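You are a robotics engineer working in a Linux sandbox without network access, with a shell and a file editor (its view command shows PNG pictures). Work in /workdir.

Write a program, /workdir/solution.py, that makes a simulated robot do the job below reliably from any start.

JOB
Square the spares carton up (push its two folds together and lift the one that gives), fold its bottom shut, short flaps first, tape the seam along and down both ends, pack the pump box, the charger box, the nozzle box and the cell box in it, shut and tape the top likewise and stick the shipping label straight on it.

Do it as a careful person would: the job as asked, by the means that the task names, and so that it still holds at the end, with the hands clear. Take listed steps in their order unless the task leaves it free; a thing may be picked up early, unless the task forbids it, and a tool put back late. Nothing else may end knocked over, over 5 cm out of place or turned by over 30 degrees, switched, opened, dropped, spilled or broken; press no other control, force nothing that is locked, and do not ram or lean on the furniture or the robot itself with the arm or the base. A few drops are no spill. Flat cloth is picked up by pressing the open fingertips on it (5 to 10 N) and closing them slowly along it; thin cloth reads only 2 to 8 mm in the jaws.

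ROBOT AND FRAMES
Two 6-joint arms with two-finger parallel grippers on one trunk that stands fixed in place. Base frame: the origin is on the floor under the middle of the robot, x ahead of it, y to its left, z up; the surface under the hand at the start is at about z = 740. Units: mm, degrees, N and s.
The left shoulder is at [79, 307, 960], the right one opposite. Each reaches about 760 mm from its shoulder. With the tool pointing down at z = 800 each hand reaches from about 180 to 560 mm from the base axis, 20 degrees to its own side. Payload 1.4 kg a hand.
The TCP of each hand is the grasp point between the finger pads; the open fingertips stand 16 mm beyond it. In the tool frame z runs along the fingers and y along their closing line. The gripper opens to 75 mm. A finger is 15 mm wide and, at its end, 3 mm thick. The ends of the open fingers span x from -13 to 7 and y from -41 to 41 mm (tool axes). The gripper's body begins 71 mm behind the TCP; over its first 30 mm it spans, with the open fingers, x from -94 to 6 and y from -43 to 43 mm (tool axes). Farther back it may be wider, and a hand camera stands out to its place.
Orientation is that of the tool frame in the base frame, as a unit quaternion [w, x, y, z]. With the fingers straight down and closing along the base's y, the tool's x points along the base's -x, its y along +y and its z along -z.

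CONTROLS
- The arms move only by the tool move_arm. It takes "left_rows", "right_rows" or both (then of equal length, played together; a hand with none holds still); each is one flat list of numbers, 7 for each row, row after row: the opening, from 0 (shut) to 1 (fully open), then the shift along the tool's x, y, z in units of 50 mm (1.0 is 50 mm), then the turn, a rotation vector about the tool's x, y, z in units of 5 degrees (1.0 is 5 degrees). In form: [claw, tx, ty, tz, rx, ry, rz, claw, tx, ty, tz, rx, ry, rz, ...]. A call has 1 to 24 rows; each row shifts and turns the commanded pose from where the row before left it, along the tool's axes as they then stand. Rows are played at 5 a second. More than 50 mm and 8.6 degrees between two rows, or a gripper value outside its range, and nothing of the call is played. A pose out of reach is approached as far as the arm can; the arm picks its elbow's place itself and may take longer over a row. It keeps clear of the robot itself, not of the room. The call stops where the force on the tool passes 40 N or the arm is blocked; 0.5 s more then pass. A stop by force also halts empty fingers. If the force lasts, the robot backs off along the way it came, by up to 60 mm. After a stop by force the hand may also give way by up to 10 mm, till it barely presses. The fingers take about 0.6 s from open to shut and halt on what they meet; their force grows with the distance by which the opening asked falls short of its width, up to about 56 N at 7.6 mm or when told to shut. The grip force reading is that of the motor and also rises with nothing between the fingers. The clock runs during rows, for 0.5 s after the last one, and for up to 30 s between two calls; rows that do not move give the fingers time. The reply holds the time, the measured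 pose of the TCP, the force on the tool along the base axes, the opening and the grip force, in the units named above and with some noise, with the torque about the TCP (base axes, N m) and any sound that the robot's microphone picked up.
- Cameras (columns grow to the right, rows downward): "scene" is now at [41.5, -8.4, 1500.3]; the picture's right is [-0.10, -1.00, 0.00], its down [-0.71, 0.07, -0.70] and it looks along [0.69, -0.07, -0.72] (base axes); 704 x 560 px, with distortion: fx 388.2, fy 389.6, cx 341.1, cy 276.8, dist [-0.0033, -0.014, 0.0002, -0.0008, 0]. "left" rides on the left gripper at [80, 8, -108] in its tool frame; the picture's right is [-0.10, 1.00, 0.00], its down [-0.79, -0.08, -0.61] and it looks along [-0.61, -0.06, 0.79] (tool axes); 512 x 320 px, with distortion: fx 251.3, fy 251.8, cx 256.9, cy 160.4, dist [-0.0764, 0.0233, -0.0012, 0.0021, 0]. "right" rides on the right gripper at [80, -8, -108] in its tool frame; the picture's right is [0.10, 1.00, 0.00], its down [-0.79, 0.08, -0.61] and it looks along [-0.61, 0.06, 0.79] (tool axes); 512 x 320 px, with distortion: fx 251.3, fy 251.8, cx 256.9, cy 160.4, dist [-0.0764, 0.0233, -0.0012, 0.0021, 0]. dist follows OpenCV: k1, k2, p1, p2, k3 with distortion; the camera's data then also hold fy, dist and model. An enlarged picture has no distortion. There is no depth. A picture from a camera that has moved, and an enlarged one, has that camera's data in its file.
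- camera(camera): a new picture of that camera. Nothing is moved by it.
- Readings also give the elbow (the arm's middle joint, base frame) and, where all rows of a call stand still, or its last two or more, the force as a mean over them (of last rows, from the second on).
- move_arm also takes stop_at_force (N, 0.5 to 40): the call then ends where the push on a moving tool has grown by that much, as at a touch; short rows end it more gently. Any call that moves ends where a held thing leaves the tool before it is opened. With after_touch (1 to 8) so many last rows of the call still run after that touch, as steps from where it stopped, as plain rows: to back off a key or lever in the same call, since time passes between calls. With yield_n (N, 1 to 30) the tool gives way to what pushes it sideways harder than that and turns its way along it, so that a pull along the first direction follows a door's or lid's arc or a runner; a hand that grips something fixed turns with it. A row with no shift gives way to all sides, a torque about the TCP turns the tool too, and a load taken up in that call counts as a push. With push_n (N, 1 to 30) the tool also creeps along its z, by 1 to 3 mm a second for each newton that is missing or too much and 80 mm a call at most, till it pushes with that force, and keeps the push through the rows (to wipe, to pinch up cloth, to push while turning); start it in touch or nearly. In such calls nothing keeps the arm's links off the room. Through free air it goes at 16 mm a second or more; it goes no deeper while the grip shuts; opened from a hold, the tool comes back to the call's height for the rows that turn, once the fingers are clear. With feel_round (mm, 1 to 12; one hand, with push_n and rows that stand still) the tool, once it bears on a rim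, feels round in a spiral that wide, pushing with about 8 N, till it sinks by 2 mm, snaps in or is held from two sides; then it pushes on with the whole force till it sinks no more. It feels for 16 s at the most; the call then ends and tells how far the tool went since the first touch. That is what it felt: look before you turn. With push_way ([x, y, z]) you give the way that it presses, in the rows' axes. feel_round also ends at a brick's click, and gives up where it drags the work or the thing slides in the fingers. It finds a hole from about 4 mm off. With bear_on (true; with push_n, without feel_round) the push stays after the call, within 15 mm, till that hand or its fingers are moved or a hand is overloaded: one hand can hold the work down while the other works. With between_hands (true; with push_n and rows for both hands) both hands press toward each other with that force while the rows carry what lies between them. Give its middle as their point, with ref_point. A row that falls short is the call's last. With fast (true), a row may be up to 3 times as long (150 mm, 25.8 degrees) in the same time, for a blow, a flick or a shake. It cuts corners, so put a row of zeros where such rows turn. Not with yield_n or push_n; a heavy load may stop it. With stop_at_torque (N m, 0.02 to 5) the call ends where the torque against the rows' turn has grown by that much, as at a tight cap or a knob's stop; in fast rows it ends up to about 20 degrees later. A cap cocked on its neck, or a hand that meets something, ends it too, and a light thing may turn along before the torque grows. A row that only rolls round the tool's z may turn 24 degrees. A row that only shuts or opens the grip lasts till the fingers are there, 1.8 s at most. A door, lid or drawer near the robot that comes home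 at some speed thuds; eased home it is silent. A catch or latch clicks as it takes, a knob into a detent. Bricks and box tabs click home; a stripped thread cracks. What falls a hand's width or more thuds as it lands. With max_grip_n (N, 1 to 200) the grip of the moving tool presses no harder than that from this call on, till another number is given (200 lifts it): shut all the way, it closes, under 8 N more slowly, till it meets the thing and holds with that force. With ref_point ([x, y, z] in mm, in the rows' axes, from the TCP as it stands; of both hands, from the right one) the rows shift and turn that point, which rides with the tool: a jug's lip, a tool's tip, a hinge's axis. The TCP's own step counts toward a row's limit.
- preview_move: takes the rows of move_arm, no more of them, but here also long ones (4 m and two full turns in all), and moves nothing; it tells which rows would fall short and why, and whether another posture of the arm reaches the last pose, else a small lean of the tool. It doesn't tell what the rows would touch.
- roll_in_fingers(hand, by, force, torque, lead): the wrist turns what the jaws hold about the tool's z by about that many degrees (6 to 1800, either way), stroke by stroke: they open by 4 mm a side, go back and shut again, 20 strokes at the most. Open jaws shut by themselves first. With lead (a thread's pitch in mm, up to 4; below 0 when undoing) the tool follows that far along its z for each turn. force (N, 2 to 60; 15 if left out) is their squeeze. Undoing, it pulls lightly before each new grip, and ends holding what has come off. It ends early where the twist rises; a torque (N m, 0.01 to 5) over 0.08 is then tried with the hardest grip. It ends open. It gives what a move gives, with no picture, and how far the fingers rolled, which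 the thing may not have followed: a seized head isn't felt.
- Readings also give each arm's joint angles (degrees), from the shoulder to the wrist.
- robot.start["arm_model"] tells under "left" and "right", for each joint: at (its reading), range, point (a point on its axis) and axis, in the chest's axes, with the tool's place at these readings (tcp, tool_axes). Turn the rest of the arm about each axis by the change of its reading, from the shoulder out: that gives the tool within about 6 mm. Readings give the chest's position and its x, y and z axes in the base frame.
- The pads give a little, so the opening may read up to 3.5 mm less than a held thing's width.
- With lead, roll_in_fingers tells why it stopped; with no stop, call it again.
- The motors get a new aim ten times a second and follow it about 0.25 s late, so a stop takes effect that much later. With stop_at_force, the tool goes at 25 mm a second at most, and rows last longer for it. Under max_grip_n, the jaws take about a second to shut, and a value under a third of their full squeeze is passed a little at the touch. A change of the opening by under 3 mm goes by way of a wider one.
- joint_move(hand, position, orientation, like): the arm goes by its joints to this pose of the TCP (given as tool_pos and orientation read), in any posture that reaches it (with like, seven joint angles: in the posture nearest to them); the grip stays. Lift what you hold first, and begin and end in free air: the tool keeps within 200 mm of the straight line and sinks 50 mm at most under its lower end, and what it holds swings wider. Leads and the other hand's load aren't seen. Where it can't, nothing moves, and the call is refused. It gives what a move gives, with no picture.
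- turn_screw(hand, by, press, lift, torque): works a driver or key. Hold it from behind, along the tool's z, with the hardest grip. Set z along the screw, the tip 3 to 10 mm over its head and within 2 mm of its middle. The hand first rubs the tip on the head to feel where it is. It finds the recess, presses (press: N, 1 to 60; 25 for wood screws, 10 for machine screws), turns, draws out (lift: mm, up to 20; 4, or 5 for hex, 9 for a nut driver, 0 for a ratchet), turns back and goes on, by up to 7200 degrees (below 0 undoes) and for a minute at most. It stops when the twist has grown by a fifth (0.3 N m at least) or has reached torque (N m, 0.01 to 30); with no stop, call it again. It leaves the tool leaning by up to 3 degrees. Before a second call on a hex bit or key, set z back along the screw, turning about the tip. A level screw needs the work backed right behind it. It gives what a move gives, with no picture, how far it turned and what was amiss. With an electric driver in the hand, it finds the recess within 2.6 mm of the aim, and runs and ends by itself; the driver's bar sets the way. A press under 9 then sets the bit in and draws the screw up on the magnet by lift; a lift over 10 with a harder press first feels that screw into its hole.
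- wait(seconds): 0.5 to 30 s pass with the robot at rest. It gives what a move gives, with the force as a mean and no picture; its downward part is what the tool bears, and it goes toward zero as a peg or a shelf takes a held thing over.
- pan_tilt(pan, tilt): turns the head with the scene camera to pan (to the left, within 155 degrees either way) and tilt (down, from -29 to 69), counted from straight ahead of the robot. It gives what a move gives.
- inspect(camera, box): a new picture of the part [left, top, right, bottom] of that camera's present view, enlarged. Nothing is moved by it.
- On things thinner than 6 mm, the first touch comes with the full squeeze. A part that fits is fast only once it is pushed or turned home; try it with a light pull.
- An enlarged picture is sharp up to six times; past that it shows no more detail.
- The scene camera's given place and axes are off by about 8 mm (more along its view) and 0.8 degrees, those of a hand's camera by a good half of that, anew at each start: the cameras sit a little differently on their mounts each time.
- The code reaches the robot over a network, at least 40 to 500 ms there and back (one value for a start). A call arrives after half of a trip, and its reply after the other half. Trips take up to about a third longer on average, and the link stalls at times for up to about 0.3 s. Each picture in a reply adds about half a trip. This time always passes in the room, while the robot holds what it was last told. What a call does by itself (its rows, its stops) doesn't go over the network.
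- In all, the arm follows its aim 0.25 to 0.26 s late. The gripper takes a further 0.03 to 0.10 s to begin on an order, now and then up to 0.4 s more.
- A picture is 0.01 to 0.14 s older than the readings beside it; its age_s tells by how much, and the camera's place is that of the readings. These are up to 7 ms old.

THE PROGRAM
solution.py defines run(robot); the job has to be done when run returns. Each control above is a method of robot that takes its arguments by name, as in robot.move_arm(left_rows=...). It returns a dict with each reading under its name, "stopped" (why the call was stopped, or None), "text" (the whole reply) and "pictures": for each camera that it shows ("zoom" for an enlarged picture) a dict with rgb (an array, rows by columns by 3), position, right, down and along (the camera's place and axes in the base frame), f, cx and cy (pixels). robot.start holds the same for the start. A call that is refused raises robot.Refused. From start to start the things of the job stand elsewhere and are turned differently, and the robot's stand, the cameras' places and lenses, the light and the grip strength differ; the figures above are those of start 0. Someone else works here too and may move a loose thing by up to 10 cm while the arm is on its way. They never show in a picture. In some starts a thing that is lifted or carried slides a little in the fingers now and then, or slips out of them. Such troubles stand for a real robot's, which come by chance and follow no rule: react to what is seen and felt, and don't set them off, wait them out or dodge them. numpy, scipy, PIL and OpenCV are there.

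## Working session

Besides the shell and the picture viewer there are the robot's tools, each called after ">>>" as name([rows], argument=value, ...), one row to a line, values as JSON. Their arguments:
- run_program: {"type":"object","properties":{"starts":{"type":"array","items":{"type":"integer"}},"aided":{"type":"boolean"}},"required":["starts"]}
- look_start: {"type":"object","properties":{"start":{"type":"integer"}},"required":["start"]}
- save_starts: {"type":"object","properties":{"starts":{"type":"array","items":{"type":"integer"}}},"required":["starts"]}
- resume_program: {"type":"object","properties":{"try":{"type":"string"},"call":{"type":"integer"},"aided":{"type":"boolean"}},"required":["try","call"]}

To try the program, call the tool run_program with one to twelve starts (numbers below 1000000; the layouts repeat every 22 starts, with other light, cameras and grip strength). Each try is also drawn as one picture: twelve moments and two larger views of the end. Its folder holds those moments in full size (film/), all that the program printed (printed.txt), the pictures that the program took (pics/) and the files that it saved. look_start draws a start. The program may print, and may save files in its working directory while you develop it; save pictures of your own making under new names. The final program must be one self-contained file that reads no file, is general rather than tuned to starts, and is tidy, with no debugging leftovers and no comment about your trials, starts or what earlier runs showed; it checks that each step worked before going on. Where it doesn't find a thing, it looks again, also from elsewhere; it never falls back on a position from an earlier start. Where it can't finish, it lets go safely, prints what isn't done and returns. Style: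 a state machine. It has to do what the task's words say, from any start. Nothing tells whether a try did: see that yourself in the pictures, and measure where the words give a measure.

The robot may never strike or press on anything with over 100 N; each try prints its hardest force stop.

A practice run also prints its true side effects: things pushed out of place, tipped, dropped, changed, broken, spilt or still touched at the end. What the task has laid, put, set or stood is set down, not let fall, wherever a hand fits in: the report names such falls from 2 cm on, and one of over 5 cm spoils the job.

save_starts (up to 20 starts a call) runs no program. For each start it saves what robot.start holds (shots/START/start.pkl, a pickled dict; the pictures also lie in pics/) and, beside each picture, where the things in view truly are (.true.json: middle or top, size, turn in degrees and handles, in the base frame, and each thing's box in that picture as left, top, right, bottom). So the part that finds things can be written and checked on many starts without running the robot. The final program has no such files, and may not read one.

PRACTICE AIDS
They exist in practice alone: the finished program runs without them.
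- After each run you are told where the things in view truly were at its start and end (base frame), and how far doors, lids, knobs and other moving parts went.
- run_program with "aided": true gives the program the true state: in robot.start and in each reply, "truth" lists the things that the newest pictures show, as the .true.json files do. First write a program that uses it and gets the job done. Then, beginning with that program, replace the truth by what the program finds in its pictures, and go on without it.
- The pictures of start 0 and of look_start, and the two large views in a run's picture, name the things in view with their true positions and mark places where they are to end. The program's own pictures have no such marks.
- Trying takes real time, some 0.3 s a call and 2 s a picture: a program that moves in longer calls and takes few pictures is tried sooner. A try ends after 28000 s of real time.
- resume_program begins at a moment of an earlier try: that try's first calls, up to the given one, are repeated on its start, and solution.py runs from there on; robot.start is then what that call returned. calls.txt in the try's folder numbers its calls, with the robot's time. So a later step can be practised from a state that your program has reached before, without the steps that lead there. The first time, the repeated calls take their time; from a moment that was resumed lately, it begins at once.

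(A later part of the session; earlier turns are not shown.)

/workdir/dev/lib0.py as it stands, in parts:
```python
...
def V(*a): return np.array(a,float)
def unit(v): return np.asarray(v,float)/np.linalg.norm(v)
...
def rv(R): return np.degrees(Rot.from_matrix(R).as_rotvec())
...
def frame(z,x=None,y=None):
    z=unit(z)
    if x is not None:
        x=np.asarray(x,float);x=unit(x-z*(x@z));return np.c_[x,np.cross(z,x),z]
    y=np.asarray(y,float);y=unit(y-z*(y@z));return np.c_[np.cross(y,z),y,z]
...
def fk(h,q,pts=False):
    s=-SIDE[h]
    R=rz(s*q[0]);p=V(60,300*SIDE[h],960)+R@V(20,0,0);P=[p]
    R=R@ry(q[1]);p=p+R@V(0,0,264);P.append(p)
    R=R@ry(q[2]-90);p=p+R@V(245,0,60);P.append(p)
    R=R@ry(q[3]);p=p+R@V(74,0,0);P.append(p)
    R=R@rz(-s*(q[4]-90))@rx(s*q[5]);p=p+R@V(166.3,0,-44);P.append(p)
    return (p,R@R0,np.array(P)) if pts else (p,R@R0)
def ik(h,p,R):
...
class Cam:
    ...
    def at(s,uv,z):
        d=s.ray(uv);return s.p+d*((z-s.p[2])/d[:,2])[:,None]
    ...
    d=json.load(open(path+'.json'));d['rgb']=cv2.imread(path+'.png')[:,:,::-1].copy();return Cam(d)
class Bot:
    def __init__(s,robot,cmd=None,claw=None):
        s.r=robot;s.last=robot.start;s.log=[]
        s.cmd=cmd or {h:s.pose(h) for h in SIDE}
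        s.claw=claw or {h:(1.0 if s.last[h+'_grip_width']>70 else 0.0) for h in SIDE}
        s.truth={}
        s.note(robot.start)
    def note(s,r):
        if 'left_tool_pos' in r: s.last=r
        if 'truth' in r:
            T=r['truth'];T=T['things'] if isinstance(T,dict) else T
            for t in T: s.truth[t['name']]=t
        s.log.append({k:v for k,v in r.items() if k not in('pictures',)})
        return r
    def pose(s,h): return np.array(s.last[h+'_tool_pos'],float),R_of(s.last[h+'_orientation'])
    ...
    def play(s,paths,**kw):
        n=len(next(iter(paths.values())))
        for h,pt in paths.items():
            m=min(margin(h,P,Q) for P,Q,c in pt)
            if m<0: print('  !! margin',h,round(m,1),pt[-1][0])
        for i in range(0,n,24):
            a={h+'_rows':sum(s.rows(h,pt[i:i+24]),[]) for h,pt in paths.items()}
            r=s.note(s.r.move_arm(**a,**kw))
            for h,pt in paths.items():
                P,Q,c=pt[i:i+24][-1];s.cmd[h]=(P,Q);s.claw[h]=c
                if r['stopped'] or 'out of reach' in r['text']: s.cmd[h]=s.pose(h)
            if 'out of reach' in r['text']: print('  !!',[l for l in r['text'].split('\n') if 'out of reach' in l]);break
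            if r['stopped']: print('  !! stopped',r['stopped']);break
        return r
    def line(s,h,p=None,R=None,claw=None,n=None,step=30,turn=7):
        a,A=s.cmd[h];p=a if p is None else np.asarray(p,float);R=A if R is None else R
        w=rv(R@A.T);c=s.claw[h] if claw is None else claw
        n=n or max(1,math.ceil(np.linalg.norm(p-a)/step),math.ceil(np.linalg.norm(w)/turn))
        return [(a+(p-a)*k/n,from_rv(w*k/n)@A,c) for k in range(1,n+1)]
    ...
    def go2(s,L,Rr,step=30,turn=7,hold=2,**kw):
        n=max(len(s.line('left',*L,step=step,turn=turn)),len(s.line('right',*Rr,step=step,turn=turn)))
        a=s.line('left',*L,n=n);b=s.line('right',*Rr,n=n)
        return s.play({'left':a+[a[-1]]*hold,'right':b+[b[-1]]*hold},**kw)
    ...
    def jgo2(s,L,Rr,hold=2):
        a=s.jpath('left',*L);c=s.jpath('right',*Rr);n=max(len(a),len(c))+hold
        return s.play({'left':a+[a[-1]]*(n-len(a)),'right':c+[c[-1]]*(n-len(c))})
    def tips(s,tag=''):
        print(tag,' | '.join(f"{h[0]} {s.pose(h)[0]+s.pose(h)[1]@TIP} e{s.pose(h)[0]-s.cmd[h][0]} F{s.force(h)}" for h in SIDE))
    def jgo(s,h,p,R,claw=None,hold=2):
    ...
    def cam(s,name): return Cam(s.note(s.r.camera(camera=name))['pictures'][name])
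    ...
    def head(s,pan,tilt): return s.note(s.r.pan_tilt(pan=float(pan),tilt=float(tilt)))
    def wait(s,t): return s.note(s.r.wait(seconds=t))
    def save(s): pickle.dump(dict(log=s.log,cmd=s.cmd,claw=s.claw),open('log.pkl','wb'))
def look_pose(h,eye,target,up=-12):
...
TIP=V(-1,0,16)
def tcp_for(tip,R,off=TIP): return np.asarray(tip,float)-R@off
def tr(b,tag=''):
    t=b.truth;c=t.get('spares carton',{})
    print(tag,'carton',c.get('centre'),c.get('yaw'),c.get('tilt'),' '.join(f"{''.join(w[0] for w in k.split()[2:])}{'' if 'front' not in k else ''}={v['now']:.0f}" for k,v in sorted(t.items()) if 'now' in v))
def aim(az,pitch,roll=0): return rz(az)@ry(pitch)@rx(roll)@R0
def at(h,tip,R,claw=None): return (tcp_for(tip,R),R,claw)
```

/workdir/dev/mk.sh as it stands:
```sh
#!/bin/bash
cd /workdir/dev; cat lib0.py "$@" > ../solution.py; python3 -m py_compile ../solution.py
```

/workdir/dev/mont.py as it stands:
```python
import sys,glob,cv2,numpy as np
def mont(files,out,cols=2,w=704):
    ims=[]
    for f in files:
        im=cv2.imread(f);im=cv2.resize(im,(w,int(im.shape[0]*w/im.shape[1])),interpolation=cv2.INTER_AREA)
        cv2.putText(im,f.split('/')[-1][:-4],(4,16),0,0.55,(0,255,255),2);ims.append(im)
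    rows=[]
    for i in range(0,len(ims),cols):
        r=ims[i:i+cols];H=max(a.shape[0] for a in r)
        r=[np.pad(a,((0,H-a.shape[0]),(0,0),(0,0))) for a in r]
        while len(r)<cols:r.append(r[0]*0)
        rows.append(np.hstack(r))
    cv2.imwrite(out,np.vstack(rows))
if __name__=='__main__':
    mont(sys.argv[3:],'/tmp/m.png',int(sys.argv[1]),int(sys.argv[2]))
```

>>> run_program(starts=[18], aided=true)

```text
start 18: the program ran to its end; ended at 40 s after 28 calls; force stops 0; side effects: sp carton is still touched; picture: runs/010_start18/film.png
truly, at the start (base frame, mm): spares carton middle [425.0, -50.0, 742.0], turned -90.0 degrees; pump box middle [311.0, 191.0, 757.0], turned 59.0 degrees; spares carton inside top [380.0, -50.0, 828.0], turned -90.0 degrees; charger box middle [534.0, 256.0, 757.0], turned 55.0 degrees; nozzle box middle [419.0, 256.0, 754.0], turned 120.0 degrees; cell box middle [472.0, 149.0, 751.0], turned -112.0 degrees; shipping label middle [665.0, 160.0, 815.0], turned -90.0 degrees; spares carton front bottom flap middle [331.0, -50.0, 742.0], turned to 0.0 degrees (shut 90.0, open 0.0); spares carton left bottom flap middle [335.0, -15.0, 749.0], turned to 0.0 degrees (shut 90.0, open 0.0); spares carton back bottom flap middle [331.0, -220.0, 752.0], turned to 0.0 degrees (shut 90.0, open 0.0); spares carton left wall middle [425.0, -15.0, 749.0], turned to 2.0 degrees (shut 90.0, open 0.0); spares carton back wall middle [425.0, -220.0, 752.0], turned to 178.0 degrees (shut 90.0, open 0.0); spares carton front top flap middle [519.0, -50.0, 742.0], turned to 0.0 degrees (shut 90.0, open 0.0); spares carton left top flap middle [515.0, -15.0, 749.0], turned to 0.0 degrees (shut 90.0, open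 0.0); spares carton back top flap middle [519.0, -220.0, 752.0], turned to 0.0 degrees (shut 90.0, open 0.0); folded teal t-shirt middle [307.0, 496.0, 769.0], turned -89.0 degrees
truly, at the end (base frame, mm): spares carton middle [423.0, -35.0, 742.0], turned -91.0 degrees; pump box middle [311.0, 191.0, 757.0], turned 59.0 degrees; spares carton inside top [379.0, -34.0, 828.0], turned -91.0 degrees; charger box middle [534.0, 256.0, 757.0], turned 55.0 degrees; nozzle box middle [419.0, 256.0, 754.0], turned 120.0 degrees; cell box middle [472.0, 149.0, 751.0], turned -112.0 degrees; shipping label middle [665.0, 160.0, 815.0], turned -90.0 degrees; spares carton left wall middle [424.0, 0.0, 749.0], turned to 2.0 degrees (shut 90.0, open 0.0); spares carton right wall middle [420.0, -240.0, 745.0], turned to 2.0 degrees (shut 90.0, open 0.0); spares carton left bottom flap middle [334.0, 2.0, 749.0], turned to 0.0 degrees (shut 90.0, open 0.0); spares carton back wall middle [420.0, -205.0, 752.0], turned to 178.0 degrees (shut 90.0, open 0.0); spares carton left top flap middle [514.0, -1.0, 749.0], turned to 0.0 degrees (shut 90.0, open 0.0); spares carton right top flap middle [510.0, -241.0, 745.0], turned to -0.0 degrees (shut 90.0, open 0.0); spares carton front bottom flap middle [330.0, -33.0, 742.0], turned to 0.0 degrees (shut 90.0, open 0.0); spares carton back top flap middle [514.0, -206.0, 752.0], turned to 0.0 degrees (shut 90.0, open 0.0); spares carton front top flap middle [517.0, -37.0, 742.0], turned to 0.0 degrees (shut 90.0, open 0.0)
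truly, parts that move: spares carton front bottom flap turns from 90 (shut) to 0 (open) degrees: 0 at the start, 0 to 0 on the way, 0 at the end; spares carton left bottom flap turns from 90 (shut) to 0 (open) degrees: 0 at the start, 0 to 0 on the way, 0 at the end; spares carton back bottom flap turns from 90 (shut) to 0 (open) degrees: 0 at the start, 0 to 0 on the way, 0 at the end; spares carton left wall turns from 90 (shut) to 0 (open) degrees: 2 at the start, 2 to 2 on the way, 2 at the end; spares carton back wall turns from 90 (shut) to 0 (open) degrees: 178 at the start, 178 to 178 on the way, 178 at the end; spares carton front top flap turns from 90 (shut) to 0 (open) degrees: 0 at the start, 0 to 0 on the way, 0 at the end; spares carton left top flap turns from 90 (shut) to 0 (open) degrees: 0 at the start, 0 to 0 on the way, 0 at the end; spares carton back top flap turns from 90 (shut) to 0 (open) degrees: 0 at the start, 0 to 0 on the way, 0 at the end
 2.4] F[-0.9  5.4  3.6] | r [ 430.  -343.3  744.5] e[ 4.8 -8.1  2.6] F[ 1.1 -3.4  2.1]
 carton [425.0, -50.0, 742.0] -90.0 0 bbf=0 btf=0 bw=178 fbf=0 ftf=0 lbf=0 ltf=0 lw=2 rbf=-0 rw=2
15 l [425.4  83.6 740.3] e[ 0.4 10.4  2.4] F[-1.9  4.9  4.2] | r [ 423.  -324.9  778.9] e[-1.9 -2.2 -3.8] F[-0.5 -0.6 -1.3]
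 carton [423.0, -35.0, 742.0] -91.0 0 bbf=0 btf=0 bw=178 fbf=0 ftf=0 lbf=0 ltf=0 lw=2 rbf=-0 rw=2
30 l [425.4  83.6 740.4] e[ 0.4 10.4  2.5] F[-0.6  5.3  4.5] | r [ 423.7 -308.8  817.1] e[-1.2 -1.8 -3.8] F[ 0.5 -0.7 -1.2]
 carton [423.0, -35.0, 742.0] -91.0 0 bbf=0 btf=0 bw=178 fbf=0 ftf=0 lbf=0 ltf=0 lw=2 rbf=-0 rw=2
45 l [425.4  83.6 740.4] e[ 0.4 10.4  2.5] F[-0.7  5.1  5.5] | r [ 425.4 -283.6  851.1] e[ 0.4 -1.8 -2.6] F[ 1.2 -1.   0.1]
 carton [423.0, -35.0, 742.0] -91.0 0 bbf=0 btf=0 bw=178 fbf=0 ftf=0 lbf=0 ltf=0 lw=2 rbf=-0 rw=2
60 l [425.4  83.5 740.4] e[ 0.4 10.3  2.5] F[-1.2  4.7  4. ] | r [ 425.  -249.5  876.6] e[ 0.1 -0.6 -2.3] F[ 0.4 -0.2 -1.2]
 carton [423.0, -35.0, 742.0] -91.0 0 bbf=0 btf=0 bw=178 fbf=0 ftf=0 lbf=0 ltf=0 lw=2 rbf=-0 rw=2
75 l [425.5  83.5 740.4] e[ 0.5 10.3  2.5] F[-1.4  4.3  4.9] | r [ 424.8 -211.2  892.9] e[-0.1 -0.4 -1.8] F[ 0.9 -1.3  0.5]
 carton [423.0, -35.0, 742.0] -91.0 0 bbf=0 btf=0 bw=178 fbf=0 ftf=0 lbf=0 ltf=0 lw=2 rbf=-0 rw=2
90 l [425.5  83.4 740.4] e[ 0.5 10.2  2.5] F[-0.4  4.9  3.5] | r [ 424.6 -170.7  898.8] e[-0.3 -0.8 -1.2] F[-2.1 -0.3 -0.9]
 carton [423.0, -35.0, 742.0] -91.0 0 bbf=0 btf=0 bw=178 fbf=0 ftf=0 lbf=0 ltf=0 lw=2 rbf=-0 rw=2
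75 l [425.5  83.3 740.4] e[ 0.5 10.1  2.5] F[-0.8  5.2  3.1] | r [ 425.1 -211.2  894.3] e[ 0.1 -0.3 -0.3] F[-0.5  0.8  0.6]
 carton [423.0, -35.0, 742.0] -91.0 0 bbf=0 btf=0 bw=178 fbf=0 ftf=0 lbf=0 ltf=0 lw=2 rbf=-0 rw=2
60 l [425.5  83.3 740.4] e[ 0.5 10.1  2.5] F[-1.4  4.6  4.3] | r [ 424.3 -249.   878.3] e[-0.7  0.  -0.5] F[-2.1  1.1  0.1]
 carton [423.0, -35.0, 742.0] -91.0 0 bbf=0 btf=0 bw=178 fbf=0 ftf=0 lbf=0 ltf=0 lw=2 rbf=-0 rw=2
45 l [425.5  83.3 740.4] e[ 0.5 10.1  2.5] F[-0.7  5.   4.1] | r [ 425.  -282.   854.1] e[-0.  -0.2  0.4] F[-1.2  0.4  0.5]
 carton [423.0, -35.0, 742.0] -91.0 0 bbf=0 btf=0 bw=178 fbf=0 ftf=0 lbf=0 ltf=0 lw=2 rbf=-0 rw=2
30 l [425.5  83.3 740.4] e[ 0.5 10.1  2.5] F[-0.8  4.6  3.5] | r [ 425.7 -307.5  821.5] e[ 0.7 -0.6  0.6] F[0.5 0.4 0.9]
 carton [423.0, -35.0, 742.0] -91.0 0 bbf=0 btf=0 bw=178 fbf=0 ftf=0 lbf=0 ltf=0 lw=2 rbf=-0 rw=2
 carton [423.0, -35.0, 742.0] -91.0 0 bbf=0 btf=0 bw=178 fbf=0 ftf=0 lbf=0 ltf=0 lw=2 rbf=-0 rw=2
```

```bash
cd /workdir/dev; head -9 ../runs/010_start18/printed.txt; python3 mont.py 2 704 $(ls ../runs/010_start18/pics/*.png | tail -5 | head -4)
```

```text
755 l [426.6  85.  757.5] e[ 1.5 -0.   2.5] F[ 0.3 -0.7  1.1] | r [ 426.4 -365.9  755.8] e[ 1.4 -0.9  0.9] F[ 0.3 -0.3  0.1]
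750 l [426.5  85.4 752.8] e[1.4 0.4 2.8] F[0.3 0.3 0.7] | r [ 426.4 -366.3  750.7] e[ 1.4 -1.3  0.8] F[-0.8  0.8  1.2]
745 l [426.6  85.2 747.7] e[1.5 0.2 2.7] F[ 0.6  0.7 -0.2] | r [ 425.1 -365.6  746. ] e[ 0.1 -0.6  1.1] F[ 0.9 -0.4  0.5]
740 l [425.4  85.8 741.9] e[0.3 0.8 1.9] F[-1.3  0.   1.5] | r [ 425.6 -365.9  744. ] e[ 0.6 -0.9  4.1] F[ 0.  -1.   3.1]
735 l [426.1  85.  740.3] e[ 1.  -0.   5.2] F[-1.2  1.2  3.6] | r [ 425.7 -365.8  743.8] e[ 0.7 -0.8  8.9] F[-2.   0.3  4.6]
730 l [425.9  84.5 740. ] e[ 0.8 -0.4  9.9] F[-4.3  2.6  7.3] | r [ 426.  -365.4  743.5] e[ 1.  -0.4 13.5] F[-4.1  0.7  7.5]
725 l [425.7  84.1 739.5] e[ 0.7 -0.7 14.4] F[-4.6  4.7 10.5] | r [ 426.1 -365.3  743.1] e[ 1.  -0.4 18. ] F[-3.2  0.5  9.1]
 carton [425.0, -50.0, 742.0] -90.0 0 bbf=0 btf=0 bw=178 fbf=0 ftf=0 lbf=0 ltf=0 lw=2 rbf=-0 rw=2
 l [425.5  83.6 740.3] e[ 0.5 10.4  2.4] F[-0.9  5.4  3.6] | r [ 430.  -343.3  744.5] e[ 4.8 -8.1  2.6] F[ 1.1 -3.4  2.1]
```

View /tmp/m.png

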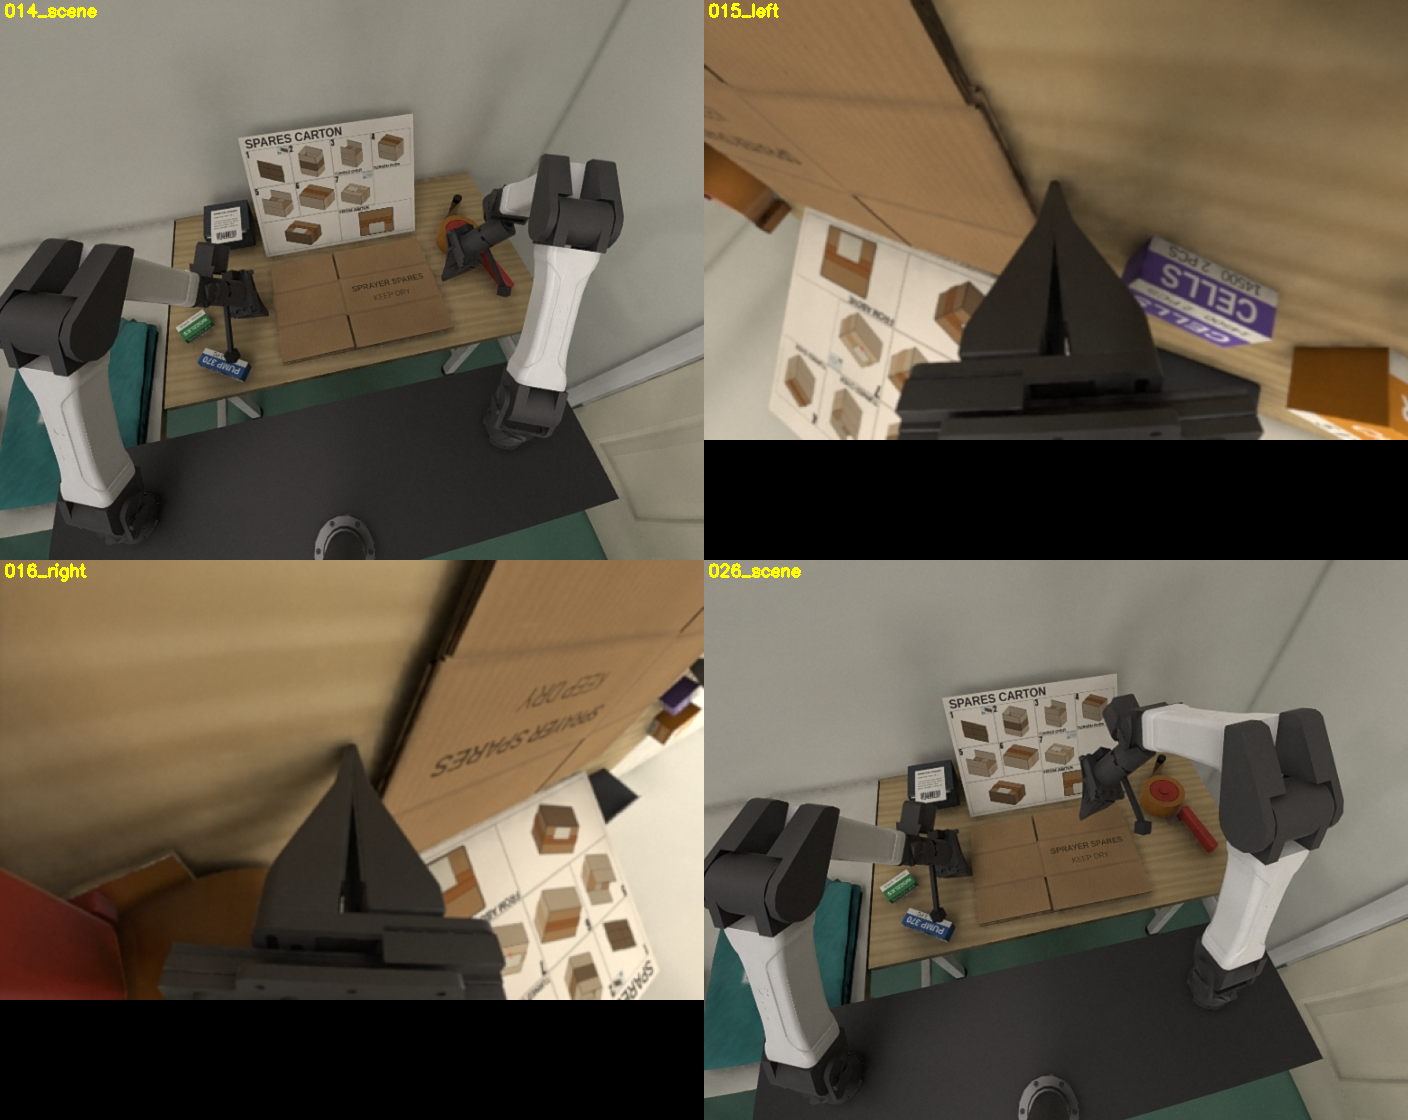

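```bash
cd /workdir/dev; python3 - <<'EOF'
s=open('lib0.py').read()
s=s.replace("""        s.truth={}
""","""        s.truth={};s.n=0;s.states={}
        if RESUME:
            d=pickle.load(open(f'/workdir/runs/{RESUME[0]}/log.pkl','rb'));s.n=RESUME[1]
            s.states={k:v for k,v in d['states'].items() if k<=s.n};s.cmd,s.claw=(dict(x) for x in s.states[max(s.states)]);s.truth=d['truth']
        s.n-=1
""")
s=s.replace("""        if 'left_tool_pos' in r: s.last=r
""","""        s.n+=1
        if 'left_tool_pos' in r: s.last=r
""")
s=s.replace("""            if 'out of reach' in r['text']: print(""","""            s.states[s.n]=(dict(s.cmd),dict(s.claw));s.save()
            if 'out of reach' in r['text']: print(""")
s=s.replace("dict(log=s.log,cmd=s.cmd,claw=s.claw)","dict(log=s.log,states=s.states,truth=s.truth)")
s=s.replace("class Bot:","RESUME=None\nclass Bot:")
s=s.replace("""        print(tag,' | '.join(f"{h[0]}""","""        print(f'#{s.n}',tag,' | '.join(f"{h[0]}""")
s=s.replace("print(tag,'carton',","print(f'#{b.n}',tag,")
open('lib0.py','w').write(s)
EOF
cat > e2.py <<'EOF'
RL=frame([0.3,-0.45,-0.85],y=[0,1,0]);RR=frame([0.2,0.55,-0.85],y=[0,1,0])
def run(robot):
    b=Bot(robot)
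    b.head(-12,58)
    X=425;yl=70;yr=-340
    b.jgo2(at('left',[X,yl+15,860],RL,0),at('right',[X,yr-25,860],RR,0))
    b.go2(at('left',[X,yl+15,770],RL,0),at('right',[X,yr-25,770],RR,0))
    b.go2(at('left',[X,yl+15,739],RL,0),at('right',[X,yr-25,744],RR,0),step=10)
    b.cam('scene')
    b.go2(at('left',[X,yl-8,739],RL,0),at('right',[X,yr+15,744],RR,0),step=8);b.tips();tr(b)
    def arc(t,r=150): return V(X,yr+170-r*math.cos(math.radians(t)),744+r*math.sin(math.radians(t)))
    for t0 in range(0,90,15):
        b.play({'right':[at('right',arc(t),RR,0) for t in (t0+3,t0+6,t0+9,t0+12,t0+15,t0+15)]});b.tips(t0+15);tr(b)
    b.cam('scene')
    for t0 in range(90,30,-15):
        b.play({'right':[at('right',arc(t),RR,0) for t in (t0-5,t0-10,t0-15,t0-15)]});tr(b)
    b.wait(5);tr(b)
    b.cam('scene')
    b.save()
EOF
./mk.sh e2.py
```

```text
(no output)
```

>>> run_program(starts=[18], aided=true)

```text
start 18: the program ran to its end; ended at 32 s after 19 calls; force stops 0; side effects: sp carton is still touched; sp carton right is still touched; sp carton left is still touched; picture: runs/011_start18/film.png
truly, at the start (base frame, mm): spares carton middle [425.0, -50.0, 742.0], turned -90.0 degrees; pump box middle [311.0, 191.0, 757.0], turned 59.0 degrees; spares carton inside top [380.0, -50.0, 828.0], turned -90.0 degrees; charger box middle [534.0, 256.0, 757.0], turned 55.0 degrees; nozzle box middle [419.0, 256.0, 754.0], turned 120.0 degrees; cell box middle [472.0, 149.0, 751.0], turned -112.0 degrees; shipping label middle [665.0, 160.0, 815.0], turned -90.0 degrees; spares carton front bottom flap middle [331.0, -50.0, 742.0], turned to 0.0 degrees (shut 90.0, open 0.0); spares carton left bottom flap middle [335.0, -15.0, 749.0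], turned to 0.0 degrees (shut 90.0, open 0.0); spares carton back bottom flap middle [331.0, -220.0, 752.0], turned to 0.0 degrees (shut 90.0, open 0.0); spares carton left wall middle [425.0, -15.0, 749.0], turned to 2.0 degrees (shut 90.0, open 0.0); spares carton back wall middle [425.0, -220.0, 752.0], turned to 178.0 degrees (shut 90.0, open 0.0); spares carton front top flap middle [519.0, -50.0, 742.0], turned to 0.0 degrees (shut 90.0, open 0.0); spares carton left top flap middle [515.0, -15.0, 749.0], turned to 0.0 degrees (shut 90.0, open 0.0); spares carton back top flap middle [519.0, -220.0, 752.0], turned to 0.0 degrees (shut 90.0, open 0.0); folded teal t-shirt middle [307.0, 496.0, 769.0], turned -89.0 degrees
truly, at the end (base frame, mm): spares carton middle [430.0, -20.0, 763.0], turned -91.0 degrees; pump box middle [311.0, 191.0, 757.0], turned 59.0 degrees; spares carton inside top [386.0, -4.0, 848.0], turned -91.0 degrees; charger box middle [534.0, 256.0, 757.0], turned 55.0 degrees; nozzle box middle [419.0, 256.0, 754.0], turned 120.0 degrees; cell box middle [472.0, 149.0, 751.0], turned -112.0 degrees; shipping label middle [665.0, 160.0, 815.0], turned -90.0 degrees; spares carton left wall middle [431.0, 16.0, 764.0], turned to 2.4 degrees (shut 90.0, open 0.0); spares carton right wall middle [425.0, -222.0, 802.0], turned to 2.4 degrees (shut 90.0, open 0.0); spares carton left bottom flap middle [341.0, 18.0, 764.0], turned to 0.0 degrees (shut 90.0, open 0.0); spares carton right bottom flap middle [335.0, -219.0, 802.0], turned to -0.0 degrees (shut 90.0, open 0.0); spares carton back wall middle [426.0, -186.0, 803.0], turned to 177.6 degrees (shut 90.0, open 0.0); spares carton left top flap middle [521.0, 13.0, 764.0], turned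 to 0.0 degrees (shut 90.0, open 0.0); spares carton front bottom flap middle [336.0, -18.0, 763.0], turned to 0.0 degrees (shut 90.0, open 0.0); spares carton back bottom flap middle [332.0, -183.0, 803.0], turned to 0.0 degrees (shut 90.0, open 0.0); spares carton front top flap middle [524.0, -23.0, 763.0], turned to -0.0 degrees (shut 90.0, open 0.0)
truly, parts that move: spares carton front bottom flap turns from 90 (shut) to 0 (open) degrees: 0 at the start, 0 to 0 on the way, 0 at the end; spares carton left bottom flap turns from 90 (shut) to 0 (open) degrees: 0 at the start, 0 to 0 on the way, 0 at the end; spares carton back bottom flap turns from 90 (shut) to 0 (open) degrees: 0 at the start, 0 to 0 on the way, 0 at the end; spares carton left wall turns from 90 (shut) to 0 (open) degrees: 2 at the start, 2 to 2.4 on the way, 2.4 at the end; spares carton back wall turns from 90 (shut) to 0 (open) degrees: 178 at the start, 177.6 to 178 on the way, 177.6 at the end; spares carton front top flap turns from 90 (shut) to 0 (open) degrees: 0 at the start, 0 to 0 on the way, -0 at the end; spares carton left top flap turns from 90 (shut) to 0 (open) degrees: 0 at the start, 0 to 0 on the way, 0 at the end; spares carton back top flap turns from 90 (shut) to 0 (open) degrees: 0 at the start, 0 to 0 on the way, 0 at the end
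#6  l [425.1  68.4 741. ] e[0.  6.3 2. ] F[-2.   3.6  2.4] | r [ 429.  -342.4  744.4] e[  3.7 -16.8   0.7] F[-0.4 -5.7  2.1]
#6  [425.0, -50.0, 742.0] -90.0 0 bbf=0 btf=0 bw=178 fbf=0 ftf=0 lbf=0 ltf=0 lw=2
#7 15 l [425.   68.5 741. ] e[0.  6.4 2. ] F[-2.2  3.3  3.5] | r [ 431.6 -339.6  774.5] e[  6.1 -23.6  -7.8] F[ 0.3 -5.8 -0.4]
#7  [426.0, -49.0, 750.0] -89.0 4 bbf=0 btf=0 bw=178 fbf=0 ftf=0 lbf=0 ltf=0 lw=2
#8 30 l [425.1  68.6 741. ] e[0.1 6.5 2. ] F[-2.6  3.4  2.6] | r [ 434.8 -333.7  809.9] e[  9.1 -32.2  -8.4] F[ 0.4 -8.9 -0.3]
#8  [427.0, -48.0, 761.0] -89.0 9 bbf=0 btf=0 bw=178 fbf=0 ftf=0 lbf=0 ltf=0 lw=2
#9 45 l [425.3  69.3 740.7] e[0.3 7.1 1.8] F[-2.1  3.3  4.3] | r [ 441.9 -324.5  841.6] e[ 15.7 -46.   -7.5] F[ -0.5 -10.6   1.1]
#9  [429.0, -46.0, 770.0] -88.0 14 bbf=0 btf=0 bw=178 fbf=0 ftf=0 lbf=0 ltf=0 lw=2
#10 60 l [425.6  70.2 740.5] e[0.5 8.  1.6] F[-1.5  4.1  4.1] | r [ 451.  -313.5  867.4] e[ 24.2 -65.   -5.5] F[  1.  -13.4   2.4]
#10  [432.0, -43.0, 777.0] -87.0 17 bbf=0 btf=0 bw=178 fbf=0 ftf=0 lbf=0 ltf=0 lw=2
#11 75 l [429.1  82.  740.7] e[ 3.9 19.2  2. ] F[-1.7  7.5  5.5] | r [ 465.6 -292.3  887.3] e[ 37.9 -79.1  -0.6] F[  1.8 -17.4   5.9]
#11  [439.0, -28.0, 783.0] -85.0 20 bbf=0 btf=0 bw=178 fbf=0 ftf=0 lbf=0 ltf=0 lw=2
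#12 90 l [433.4  95.1 740.8] e[ 7.9 31.5  2.3] F[-2.3  9.8  8.7] | r [ 481.5 -270.6  899.4] e[ 52.8 -95.3   6.1] F[  2.  -20.1   6.4]
#12  [447.0, -13.0, 786.0] -83.0 22 bbf=0 btf=0 bw=178 fbf=0 ftf=0 lbf=0 ltf=0 lw=2
#14  [442.0, -14.0, 784.0] -85.0 21 bbf=0 btf=0 bw=178 fbf=0 ftf=0 lbf=0 ltf=0 lw=2
#15  [437.0, -16.0, 779.0] -88.0 18 bbf=0 btf=0 bw=178 fbf=0 ftf=-0 lbf=0 ltf=0 lw=2
#16  [433.0, -18.0, 771.0] -90.0 14 bbf=0 btf=0 bw=178 fbf=0 ftf=-0 lbf=0 ltf=0 lw=2
#17  [430.0, -20.0, 763.0] -91.0 10 bbf=0 btf=0 bw=178 fbf=0 ftf=-0 lbf=0 ltf=0 lw=2
#18  [430.0, -20.0, 763.0] -91.0 10 bbf=0 btf=0 bw=178 fbf=0 ftf=-0 lbf=0 ltf=0 lw=2
```

```bash
cd /workdir/dev; cat >> lib0.py <<'EOF'
def jac(h,q):
    p,R=fk(h,q);J=np.zeros((6,6))
    for i in range(6):
        d=np.zeros(6);d[i]=1e-3;P,Q=fk(h,q+d);J[:3,i]=(P-p)/math.radians(1e-3)/1000;J[3:,i]=rv(Q@R.T)/1e-3
    return J
EOF
cat > t3.py <<'EOF'
from lib0 import *
import sys
np.set_printoptions(precision=2)
d=pickle.load(open(f'../runs/{sys.argv[1]}/log.pkl','rb'));L=d['log'];n0=d['n0'] if 'n0' in d else 0
for n,(cmd,claw) in d['states'].items():
    if n<n0: continue
    r=L[n-n0]
    for h in sys.argv[2:]:
        q=np.delete(r[h+'_joint angles'],2);qc=ik(h,*cmd[h]);W=np.r_[r[h+'_contact_force'],r[h+'_wrist_torque']]
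        print(n,h[0],'dq',q-qc,'tau',jac(h,q).T@W)
EOF
python3 t3.py 011_start18 right left | sort -k2,2 -s; python3 mont.py 2 704 $(ls ../runs/011_start18/pics/*.png | tail -2 )
```

```text
2 l dq [-0.02 -0.29 -0.18  0.35  0.16 -0.15] tau [ 0.13 -0.25 -0.62 -0.37 -0.03  0.03]
3 l dq [-0.02 -0.42 -0.14  0.45  0.26 -0.05] tau [ 0.44 -0.36 -0.31 -0.09 -0.2   0.08]
4 l dq [ 0.08 -0.43 -0.01  0.33  0.26 -0.05] tau [ 0.14 -0.1   0.3   0.21 -0.07 -0.01]
6 l dq [-0.62 -0.72  0.4   0.69  0.26 -0.42] tau [-0.77 -0.38  0.69  0.46  0.14 -0.18]
7 l dq [-0.62 -0.72  0.4   0.69  0.26 -0.42] tau [-0.66 -0.81  0.45  0.39 -0.01 -0.09]
8 l dq [-0.62 -0.72  0.4   0.79  0.36 -0.42] tau [-0.62 -0.41  0.79  0.5   0.04 -0.12]
9 l dq [-0.72 -0.72  0.4   0.89  0.46 -0.32] tau [-0.74 -1.19  0.19  0.27 -0.   -0.05]
10 l dq [-0.82 -0.72  0.4   0.99  0.56  0.08] tau [-1.22 -1.12  0.17  0.27  0.16 -0.01]
11 l dq [-1.72 -1.22  0.3   2.29  2.46 -0.12] tau [-2.46 -1.37  0.44  0.52  0.54 -0.1 ]
12 l dq [-2.52 -1.82  0.3   3.49  4.86 -0.62] tau [-3.3  -2.35  0.25  0.63  0.86 -0.14]
14 l dq [-2.52 -1.82  0.3   3.59  4.86 -0.62] tau [-2.9  -2.27  0.52  0.79  0.65 -0.14]
15 l dq [-2.52 -1.82  0.3   3.59  4.86 -0.72] tau [-3.   -2.2   0.44  0.75  0.8  -0.16]
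16 l dq [-2.52 -1.82  0.3   3.59  4.86 -0.82] tau [-3.47 -2.11  0.26  0.66  1.03 -0.26]
17 l dq [-2.42 -1.82  0.3   3.59  4.86 -0.92] tau [-3.28 -1.76  0.65  0.86  1.01 -0.25]
2 r dq [ 0.08 -0.13  0.04  0.01  0.17  0.18] tau [0.83 0.83 2.54 1.77 0.05 0.21]
3 r dq [ 0.08 -0.1  -0.4   0.13  0.17  0.08] tau [ 0.16 -0.15  0.14  0.23 -0.08  0.05]
4 r dq [ 0.08 -0.18 -0.1   0.    0.17 -0.02] tau [ 0.17 -0.37 -0.27 -0.03 -0.1   0.03]
6 r dq [-1.5  -0.35 -0.64 -0.29  1.83 -0.64] tau [-2.08 -0.99 -0.9  -0.24  0.62 -0.16]
7 r dq [-1.62  0.26 -0.15 -2.51  3.79 -1.16] tau [-2.13 -0.23 -0.73 -0.49  0.76 -0.21]
8 r dq [-2.16  0.09 -0.28 -2.94  5.38 -1.56] tau [-3.32 -0.31 -1.   -0.69  1.35 -0.32]
9 r dq [-3.05 -0.24 -0.67 -3.86  8.18 -1.96] tau [-4.06 -0.59 -0.95 -0.47  1.65 -0.37]
10 r dq [-4.13 -0.76 -1.16 -4.34 12.06 -3.44] tau [-5.14 -1.11 -1.69 -0.82  2.11 -0.56]
11 r dq [-5.08 -1.19 -1.67 -5.26 15.11 -4.34] tau [-6.96 -2.44 -2.79 -1.1   2.77 -0.76]
12 r dq [-6.35 -1.88 -2.1  -5.78 18.62 -5.33] tau [-8.36 -2.61 -2.68 -0.96  3.36 -0.95]
14 r dq [-3.88 -1.59 -1.47 -5.56 13.61 -3.34] tau [-5.59 -2.31 -3.25 -1.64  2.26 -0.55]
15 r dq [-2.33 -0.86 -1.06 -3.64  8.46 -1.54] tau [-3.34 -0.95 -1.25 -0.6   1.33 -0.31]
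16 r dq [-1.05 -0.44 -0.37 -2.16  4.48 -0.76] tau [-1.75 -0.35 -0.79 -0.5   0.73 -0.17]
17 r dq [-0.16 -0.21  0.02 -0.64  1.98 -0.16] tau [-0.25 -0.19 -0.26 -0.16  0.17 -0.03]
```

View /tmp/m.png

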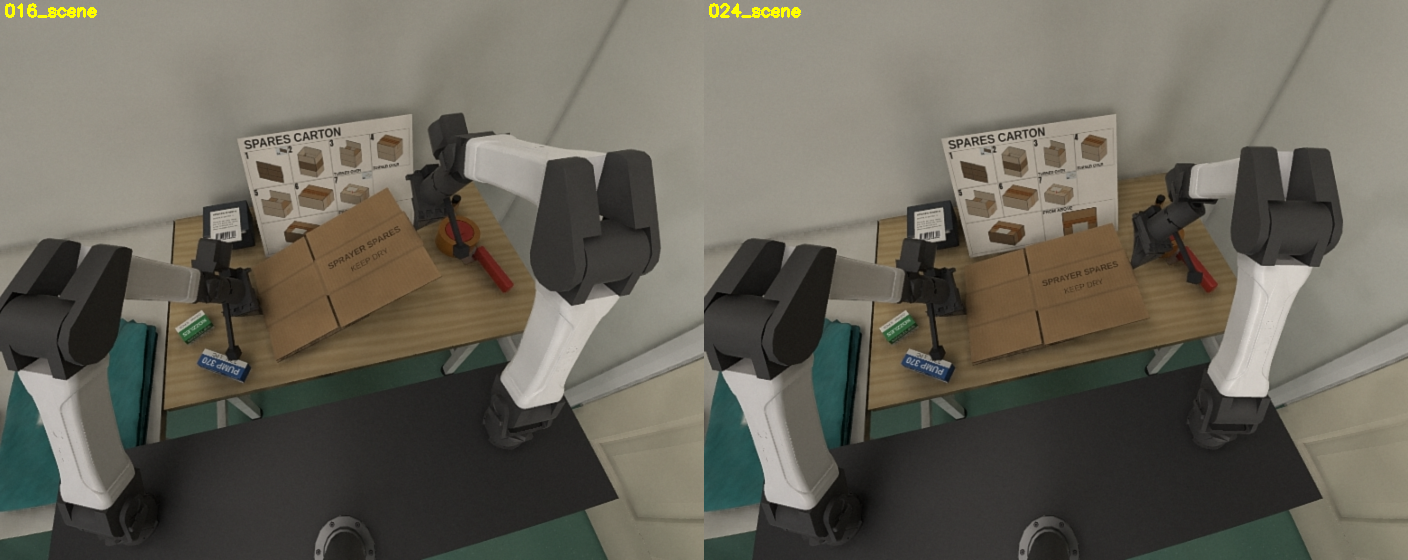

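```bash
cd /workdir/dev; python3 - <<'EOF'
s=open('lib0.py').read()
s=s.replace("""={v['now']:.0f}" for""","""={v['now']:g}" for""").replace("if 'now' in v))","if 'now' in v and (abs(v['now'])>0.9)))")
s=s.replace("dict(log=s.log,states=s.states,","dict(log=s.log,n0=RESUME[1] if RESUME else 0,states=s.states,")
s+='''
KJ=V(80,80,80,10,10,10)
def ff(h,tip,R,F,claw=None,off=TIP,M=(0,0,0)):
    """command that leaves the point off at tip while it pushes with F"""
    p=tcp_for(tip,R,off);q=ik(h,p,R);F=np.asarray(F,float)
    W=np.r_[F,np.cross(R@off/1000,F)+M]
    return (*fk(h,q+np.degrees(jac(h,q).T@W/KJ)),claw)
def glide(b,goals,n=4,hold=2,**kw):
    P={}
    for h,g in goals.items(): P[h]=b.line(h,*g,n=max([n]+[len(b.line(k,*v)) for k,v in goals.items()]))
    return b.play({h:p+[p[-1]]*hold for h,p in P.items()},**kw)
'''
open('lib0.py','w').write(s)
EOF
cat > e2.py <<'EOF'
RESUME=('011_start18',6)
RL=frame([0.3,-0.45,-0.85],y=[0,1,0]);RR=frame([0.2,0.55,-0.85],y=[0,1,0])
def run(robot):
    b=Bot(robot)
    X=425;yl=68;yr=-342
    for F in (10,15,20,25,30):
        glide(b,{'left':ff('left',[X,yl,741],RL,[0,-F,-1]),'right':ff('right',[X,yr,744],RR,[0,F,0])});b.tips(F);tr(b)
    for z in (750,760,770,785,800):
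        d=V(0,yl-yr,741-z);d=unit(d)
        glide(b,{'left':ff('left',[X,yl,741],RL,-F*d),'right':ff('right',[X,yl-410*d[1],z],RR,F*d)});b.tips(z);tr(b)
    b.wait(5);tr(b)
    b.cam('scene')
    b.save()
EOF
./mk.sh e2.py
```

```text
(no output)
```

>>> resume_program(try="011_start18", call=6, aided=true)

```text
start 18: the program ran to its end; ended at 34 s after 12 calls; force stops 0; side effects: sp carton is still touched; sp carton right is still touched; sp carton left is still touched; picture: runs/012_start18/film.png
truly, at the start (base frame, mm): spares carton middle [425.0, -50.0, 742.0], turned -90.0 degrees; pump box middle [311.0, 191.0, 757.0], turned 59.0 degrees; spares carton inside top [380.0, -50.0, 828.0], turned -90.0 degrees; charger box middle [534.0, 256.0, 757.0], turned 55.0 degrees; nozzle box middle [419.0, 256.0, 754.0], turned 120.0 degrees; cell box middle [472.0, 149.0, 751.0], turned -112.0 degrees; shipping label middle [665.0, 160.0, 815.0], turned -90.0 degrees; spares carton front bottom flap middle [331.0, -50.0, 742.0], turned to 0.0 degrees (shut 90.0, open 0.0); spares carton left bottom flap middle [335.0, -15.0, 749.0], turned to 0.0 degrees (shut 90.0, open 0.0); spares carton back bottom flap middle [331.0, -220.0, 752.0], turned to 0.0 degrees (shut 90.0, open 0.0); spares carton left wall middle [425.0, -15.0, 749.0], turned to 2.0 degrees (shut 90.0, open 0.0); spares carton back wall middle [425.0, -220.0, 752.0], turned to 178.0 degrees (shut 90.0, open 0.0); spares carton front top flap middle [519.0, -50.0, 742.0], turned to 0.0 degrees (shut 90.0, open 0.0); spares carton left top flap middle [515.0, -15.0, 749.0], turned to 0.0 degrees (shut 90.0, open 0.0); spares carton back top flap middle [519.0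, -220.0, 752.0], turned to 0.0 degrees (shut 90.0, open 0.0); folded teal t-shirt middle [307.0, 496.0, 769.0], turned -89.0 degrees
truly, at the end (base frame, mm): spares carton middle [429.0, -54.0, 748.0], turned -93.0 degrees; pump box middle [311.0, 191.0, 757.0], turned 59.0 degrees; spares carton inside top [385.0, -56.0, 834.0], turned -93.0 degrees; charger box middle [534.0, 256.0, 757.0], turned 55.0 degrees; nozzle box middle [419.0, 256.0, 754.0], turned 120.0 degrees; cell box middle [472.0, 149.0, 751.0], turned -112.0 degrees; shipping label middle [665.0, 160.0, 815.0], turned -90.0 degrees; spares carton left wall middle [432.0, -12.0, 791.0], turned to 26.2 degrees (shut 90.0, open 0.0); spares carton right wall middle [420.0, -253.0, 776.0], turned to 26.2 degrees (shut 90.0, open 0.0); spares carton left bottom flap middle [342.0, -7.0, 791.0], turned to 0.0 degrees (shut 90.0, open 0.0); spares carton back wall middle [422.0, -210.0, 819.0], turned to 153.8 degrees (shut 90.0, open 0.0); spares carton right bottom flap middle [330.0, -248.0, 776.0], turned to -0.0 degrees (shut 90.0, open 0.0); spares carton left top flap middle [521.0, -16.0, 791.0], turned to 0.0 degrees (shut 90.0, open 0.0); spares carton front bottom flap middle [336.0, -50.0, 748.0], turned to 0.0 degrees (shut 90.0, open 0.0); red tape gun middle [494.0, -456.0, 769.0], turned 10.0 degrees; spares carton back bottom flap middle [328.0, -206.0, 819.0], turned to 0.0 degrees (shut 90.0, open 0.0)
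truly, parts that move: spares carton front bottom flap turns from 90 (shut) to 0 (open) degrees: 0 at the start, 0 to 0 on the way, 0 at the end; spares carton left bottom flap turns from 90 (shut) to 0 (open) degrees: 0 at the start, 0 to 0 on the way, 0 at the end; spares carton back bottom flap turns from 90 (shut) to 0 (open) degrees: 0 at the start, 0 to 0 on the way, 0 at the end; spares carton left wall turns from 90 (shut) to 0 (open) degrees: 2 at the start, 2 to 26.2 on the way, 26.2 at the end; spares carton back wall turns from 90 (shut) to 0 (open) degrees: 178 at the start, 153.8 to 178 on the way, 153.8 at the end; spares carton front top flap turns from 90 (shut) to 0 (open) degrees: 0 at the start, 0 to 0 on the way, 0 at the end; spares carton left top flap turns from 90 (shut) to 0 (open) degrees: 0 at the start, 0 to 0 on the way, 0 at the end; spares carton back top flap turns from 90 (shut) to 0 (open) degrees: 0 at the start, 0 to 0 on the way, 0 at the end
#7 10 l [424.8  65.8 741.8] e[  1.   42.7 -22.5] F[1.2 8.5 0.8] | r [ 426.7 -340.3  744.6] e[ 17.4 -43.8 -12.8] F[-0.2 -7.5  1.7]
#7  [425.0, -49.0, 742.0] -90.0 0 bw=178 lw=2
#8 15 l [424.5  64.4 742.7] e[  2.7  63.6 -36.7] F[-0.8 14.4  0.9] | r [ 425.8 -338.4  745. ] e[ 24.3 -62.9 -21.4] F[  1.4 -14.1  -0.2]
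#8  [424.0, -49.0, 742.0] -90.0 0 bw=178 lw=2
#9 20 l [424.5  63.1 743.2] e[  6.8  83.4 -52.3] F[-1.6 18.8  0.8] | r [ 425.1 -336.6  745.2] e[ 31.1 -80.5 -31.4] F[ -0.6 -18.1   0.2]
#9  [424.0, -49.0, 742.0] -90.0 0 bw=178 lw=2
#10 25 l [424.6  61.4 743.9] e[ 12.8 101.4 -68.4] F[-1.5 23.6  1.1] | r [ 425.4 -335.1  745.3] e[ 38.4 -97.2 -42.5] F[ -0.7 -21.9  -0.7]
#10  [425.0, -49.0, 742.0] -90.0 0 bw=177.9 lw=2.1
#11 30 l [424.6  60.2 744.8] e[ 20.7 118.2 -84.7] F[-0.1 27.2  1.3] | r [ 424.8 -333.4  745.1] e[  44.2 -112.1  -54.7] F[  1.9 -27.8  -0.3]
#11  [425.0, -49.0, 742.0] -90.0 0 bw=177.9 lw=2.1
#12 750 l [424.8  59.9 745. ] e[ 18.4 120.9 -92.2] F[-2.9 27.9  0.1] | r [ 424.9 -333.4  748.5] e[  44.5 -111.6  -55.4] F[  1.3 -26.6  -0.8]
#12  [424.0, -49.0, 742.0] -90.0 0 bw=176.9 lw=3.1
#13 760 l [425.1  59.8 745.3] e[ 17.6 121.9 -95.3] F[-1.8 27.6 -1. ] | r [ 423.7 -332.9  759.1] e[  43.2 -110.6  -52.7] F[  1.2 -27.8   0.4]
#13  [424.0, -49.0, 742.0] -90.0 0 bw=173.3 lw=6.7
#14 770 l [425.9  59.  746.3] e[ 17.4 122.2 -97.5] F[-2.2 27.2 -1.2] | r [ 423.  -332.4  769.9] e[  42.4 -109.7  -49.8] F[ -0.6 -27.9   1.6]
#14  [424.0, -50.0, 742.0] -90.0 0 bw=169.3 lw=10.7
#15 785 l [429.6  57.5 748.7] e[  19.2  122.2 -100.1] F[ 0.4 28.  -1.7] | r [ 419.8 -330.2  787.2] e[  38.9 -107.3  -44.2] F[ -1.1 -28.1   4.4]
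#15  [426.0, -52.0, 744.0] -91.0 1 bw=162.7 lw=17.3
#16 800 l [435.7  55.1 755.9] e[ 23.4 121.3 -97.8] F[ 0.7 28.4 -0.5] | r [ 416.2 -325.9  805.8] e[  35.1 -103.1  -37.3] F[ -1.7 -26.9   7.2]
#16  [429.0, -54.0, 747.0] -93.0 3 bw=154.2 lw=25.8
#17  [429.0, -54.0, 748.0] -93.0 3 bw=153.8 lw=26.2
```

```bash
cd /workdir/dev; cat >> lib0.py <<'EOF'
def wrench(b,h,off=TIP):
    """force that the hand exerts at the point off, from the joints' give"""
    q=ik(h,*b.pose(h));tau=KJ*np.radians(ik(h,*b.cmd[h])-q);J=jac(h,q);r=b.pose(h)[1]@off/1000
    Jp=J[:3]+np.cross(J[3:].T,r).T;w=1/V(.4,.4,.4,.06,.06,.06)
    return np.linalg.lstsq(Jp.T*w[:,None],tau*w,rcond=None)[0]
def tip(b,h,off=TIP): p,R=b.pose(h);return p+R@off
EOF
cat > e2.py <<'EOF'
RESUME=('012_start18',14)
RL=frame([0.3,-0.45,-0.85],y=[0,1,0]);RR=frame([0.2,0.55,-0.85],y=[0,1,0])
def run(robot):
    b=Bot(robot)
    X=425;yl=68;yr=-342
    def arc(t,r=170): return V(X,yr+170-r*math.cos(math.radians(t)),744+r*math.sin(math.radians(t)))
    F=22
    for t in (15,25,35,45,55,65,75,85,95,85,75,65,55,45,35):
        a=arc(t,165);d=unit(V(X,yl,744)-a)
        glide(b,{'left':ff('left',[X,yl-2,741],RL,-F*V(0,d[1],0)+V(0,0,-2)),'right':ff('right',a,RR,F*d)},n=5,hold=3)
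        f=wrench(b,'right');print(t,round(F,1),tip(b,'left'),tip(b,'right'),wrench(b,'left'),f,end=' ');tr(b)
        F=max(0,float(f@d)-2)
        if t==95:b.cam('scene')
    b.wait(5);tr(b)
    b.cam('scene')
    b.save()
EOF
./mk.sh e2.py
```

```text
(no output)
```

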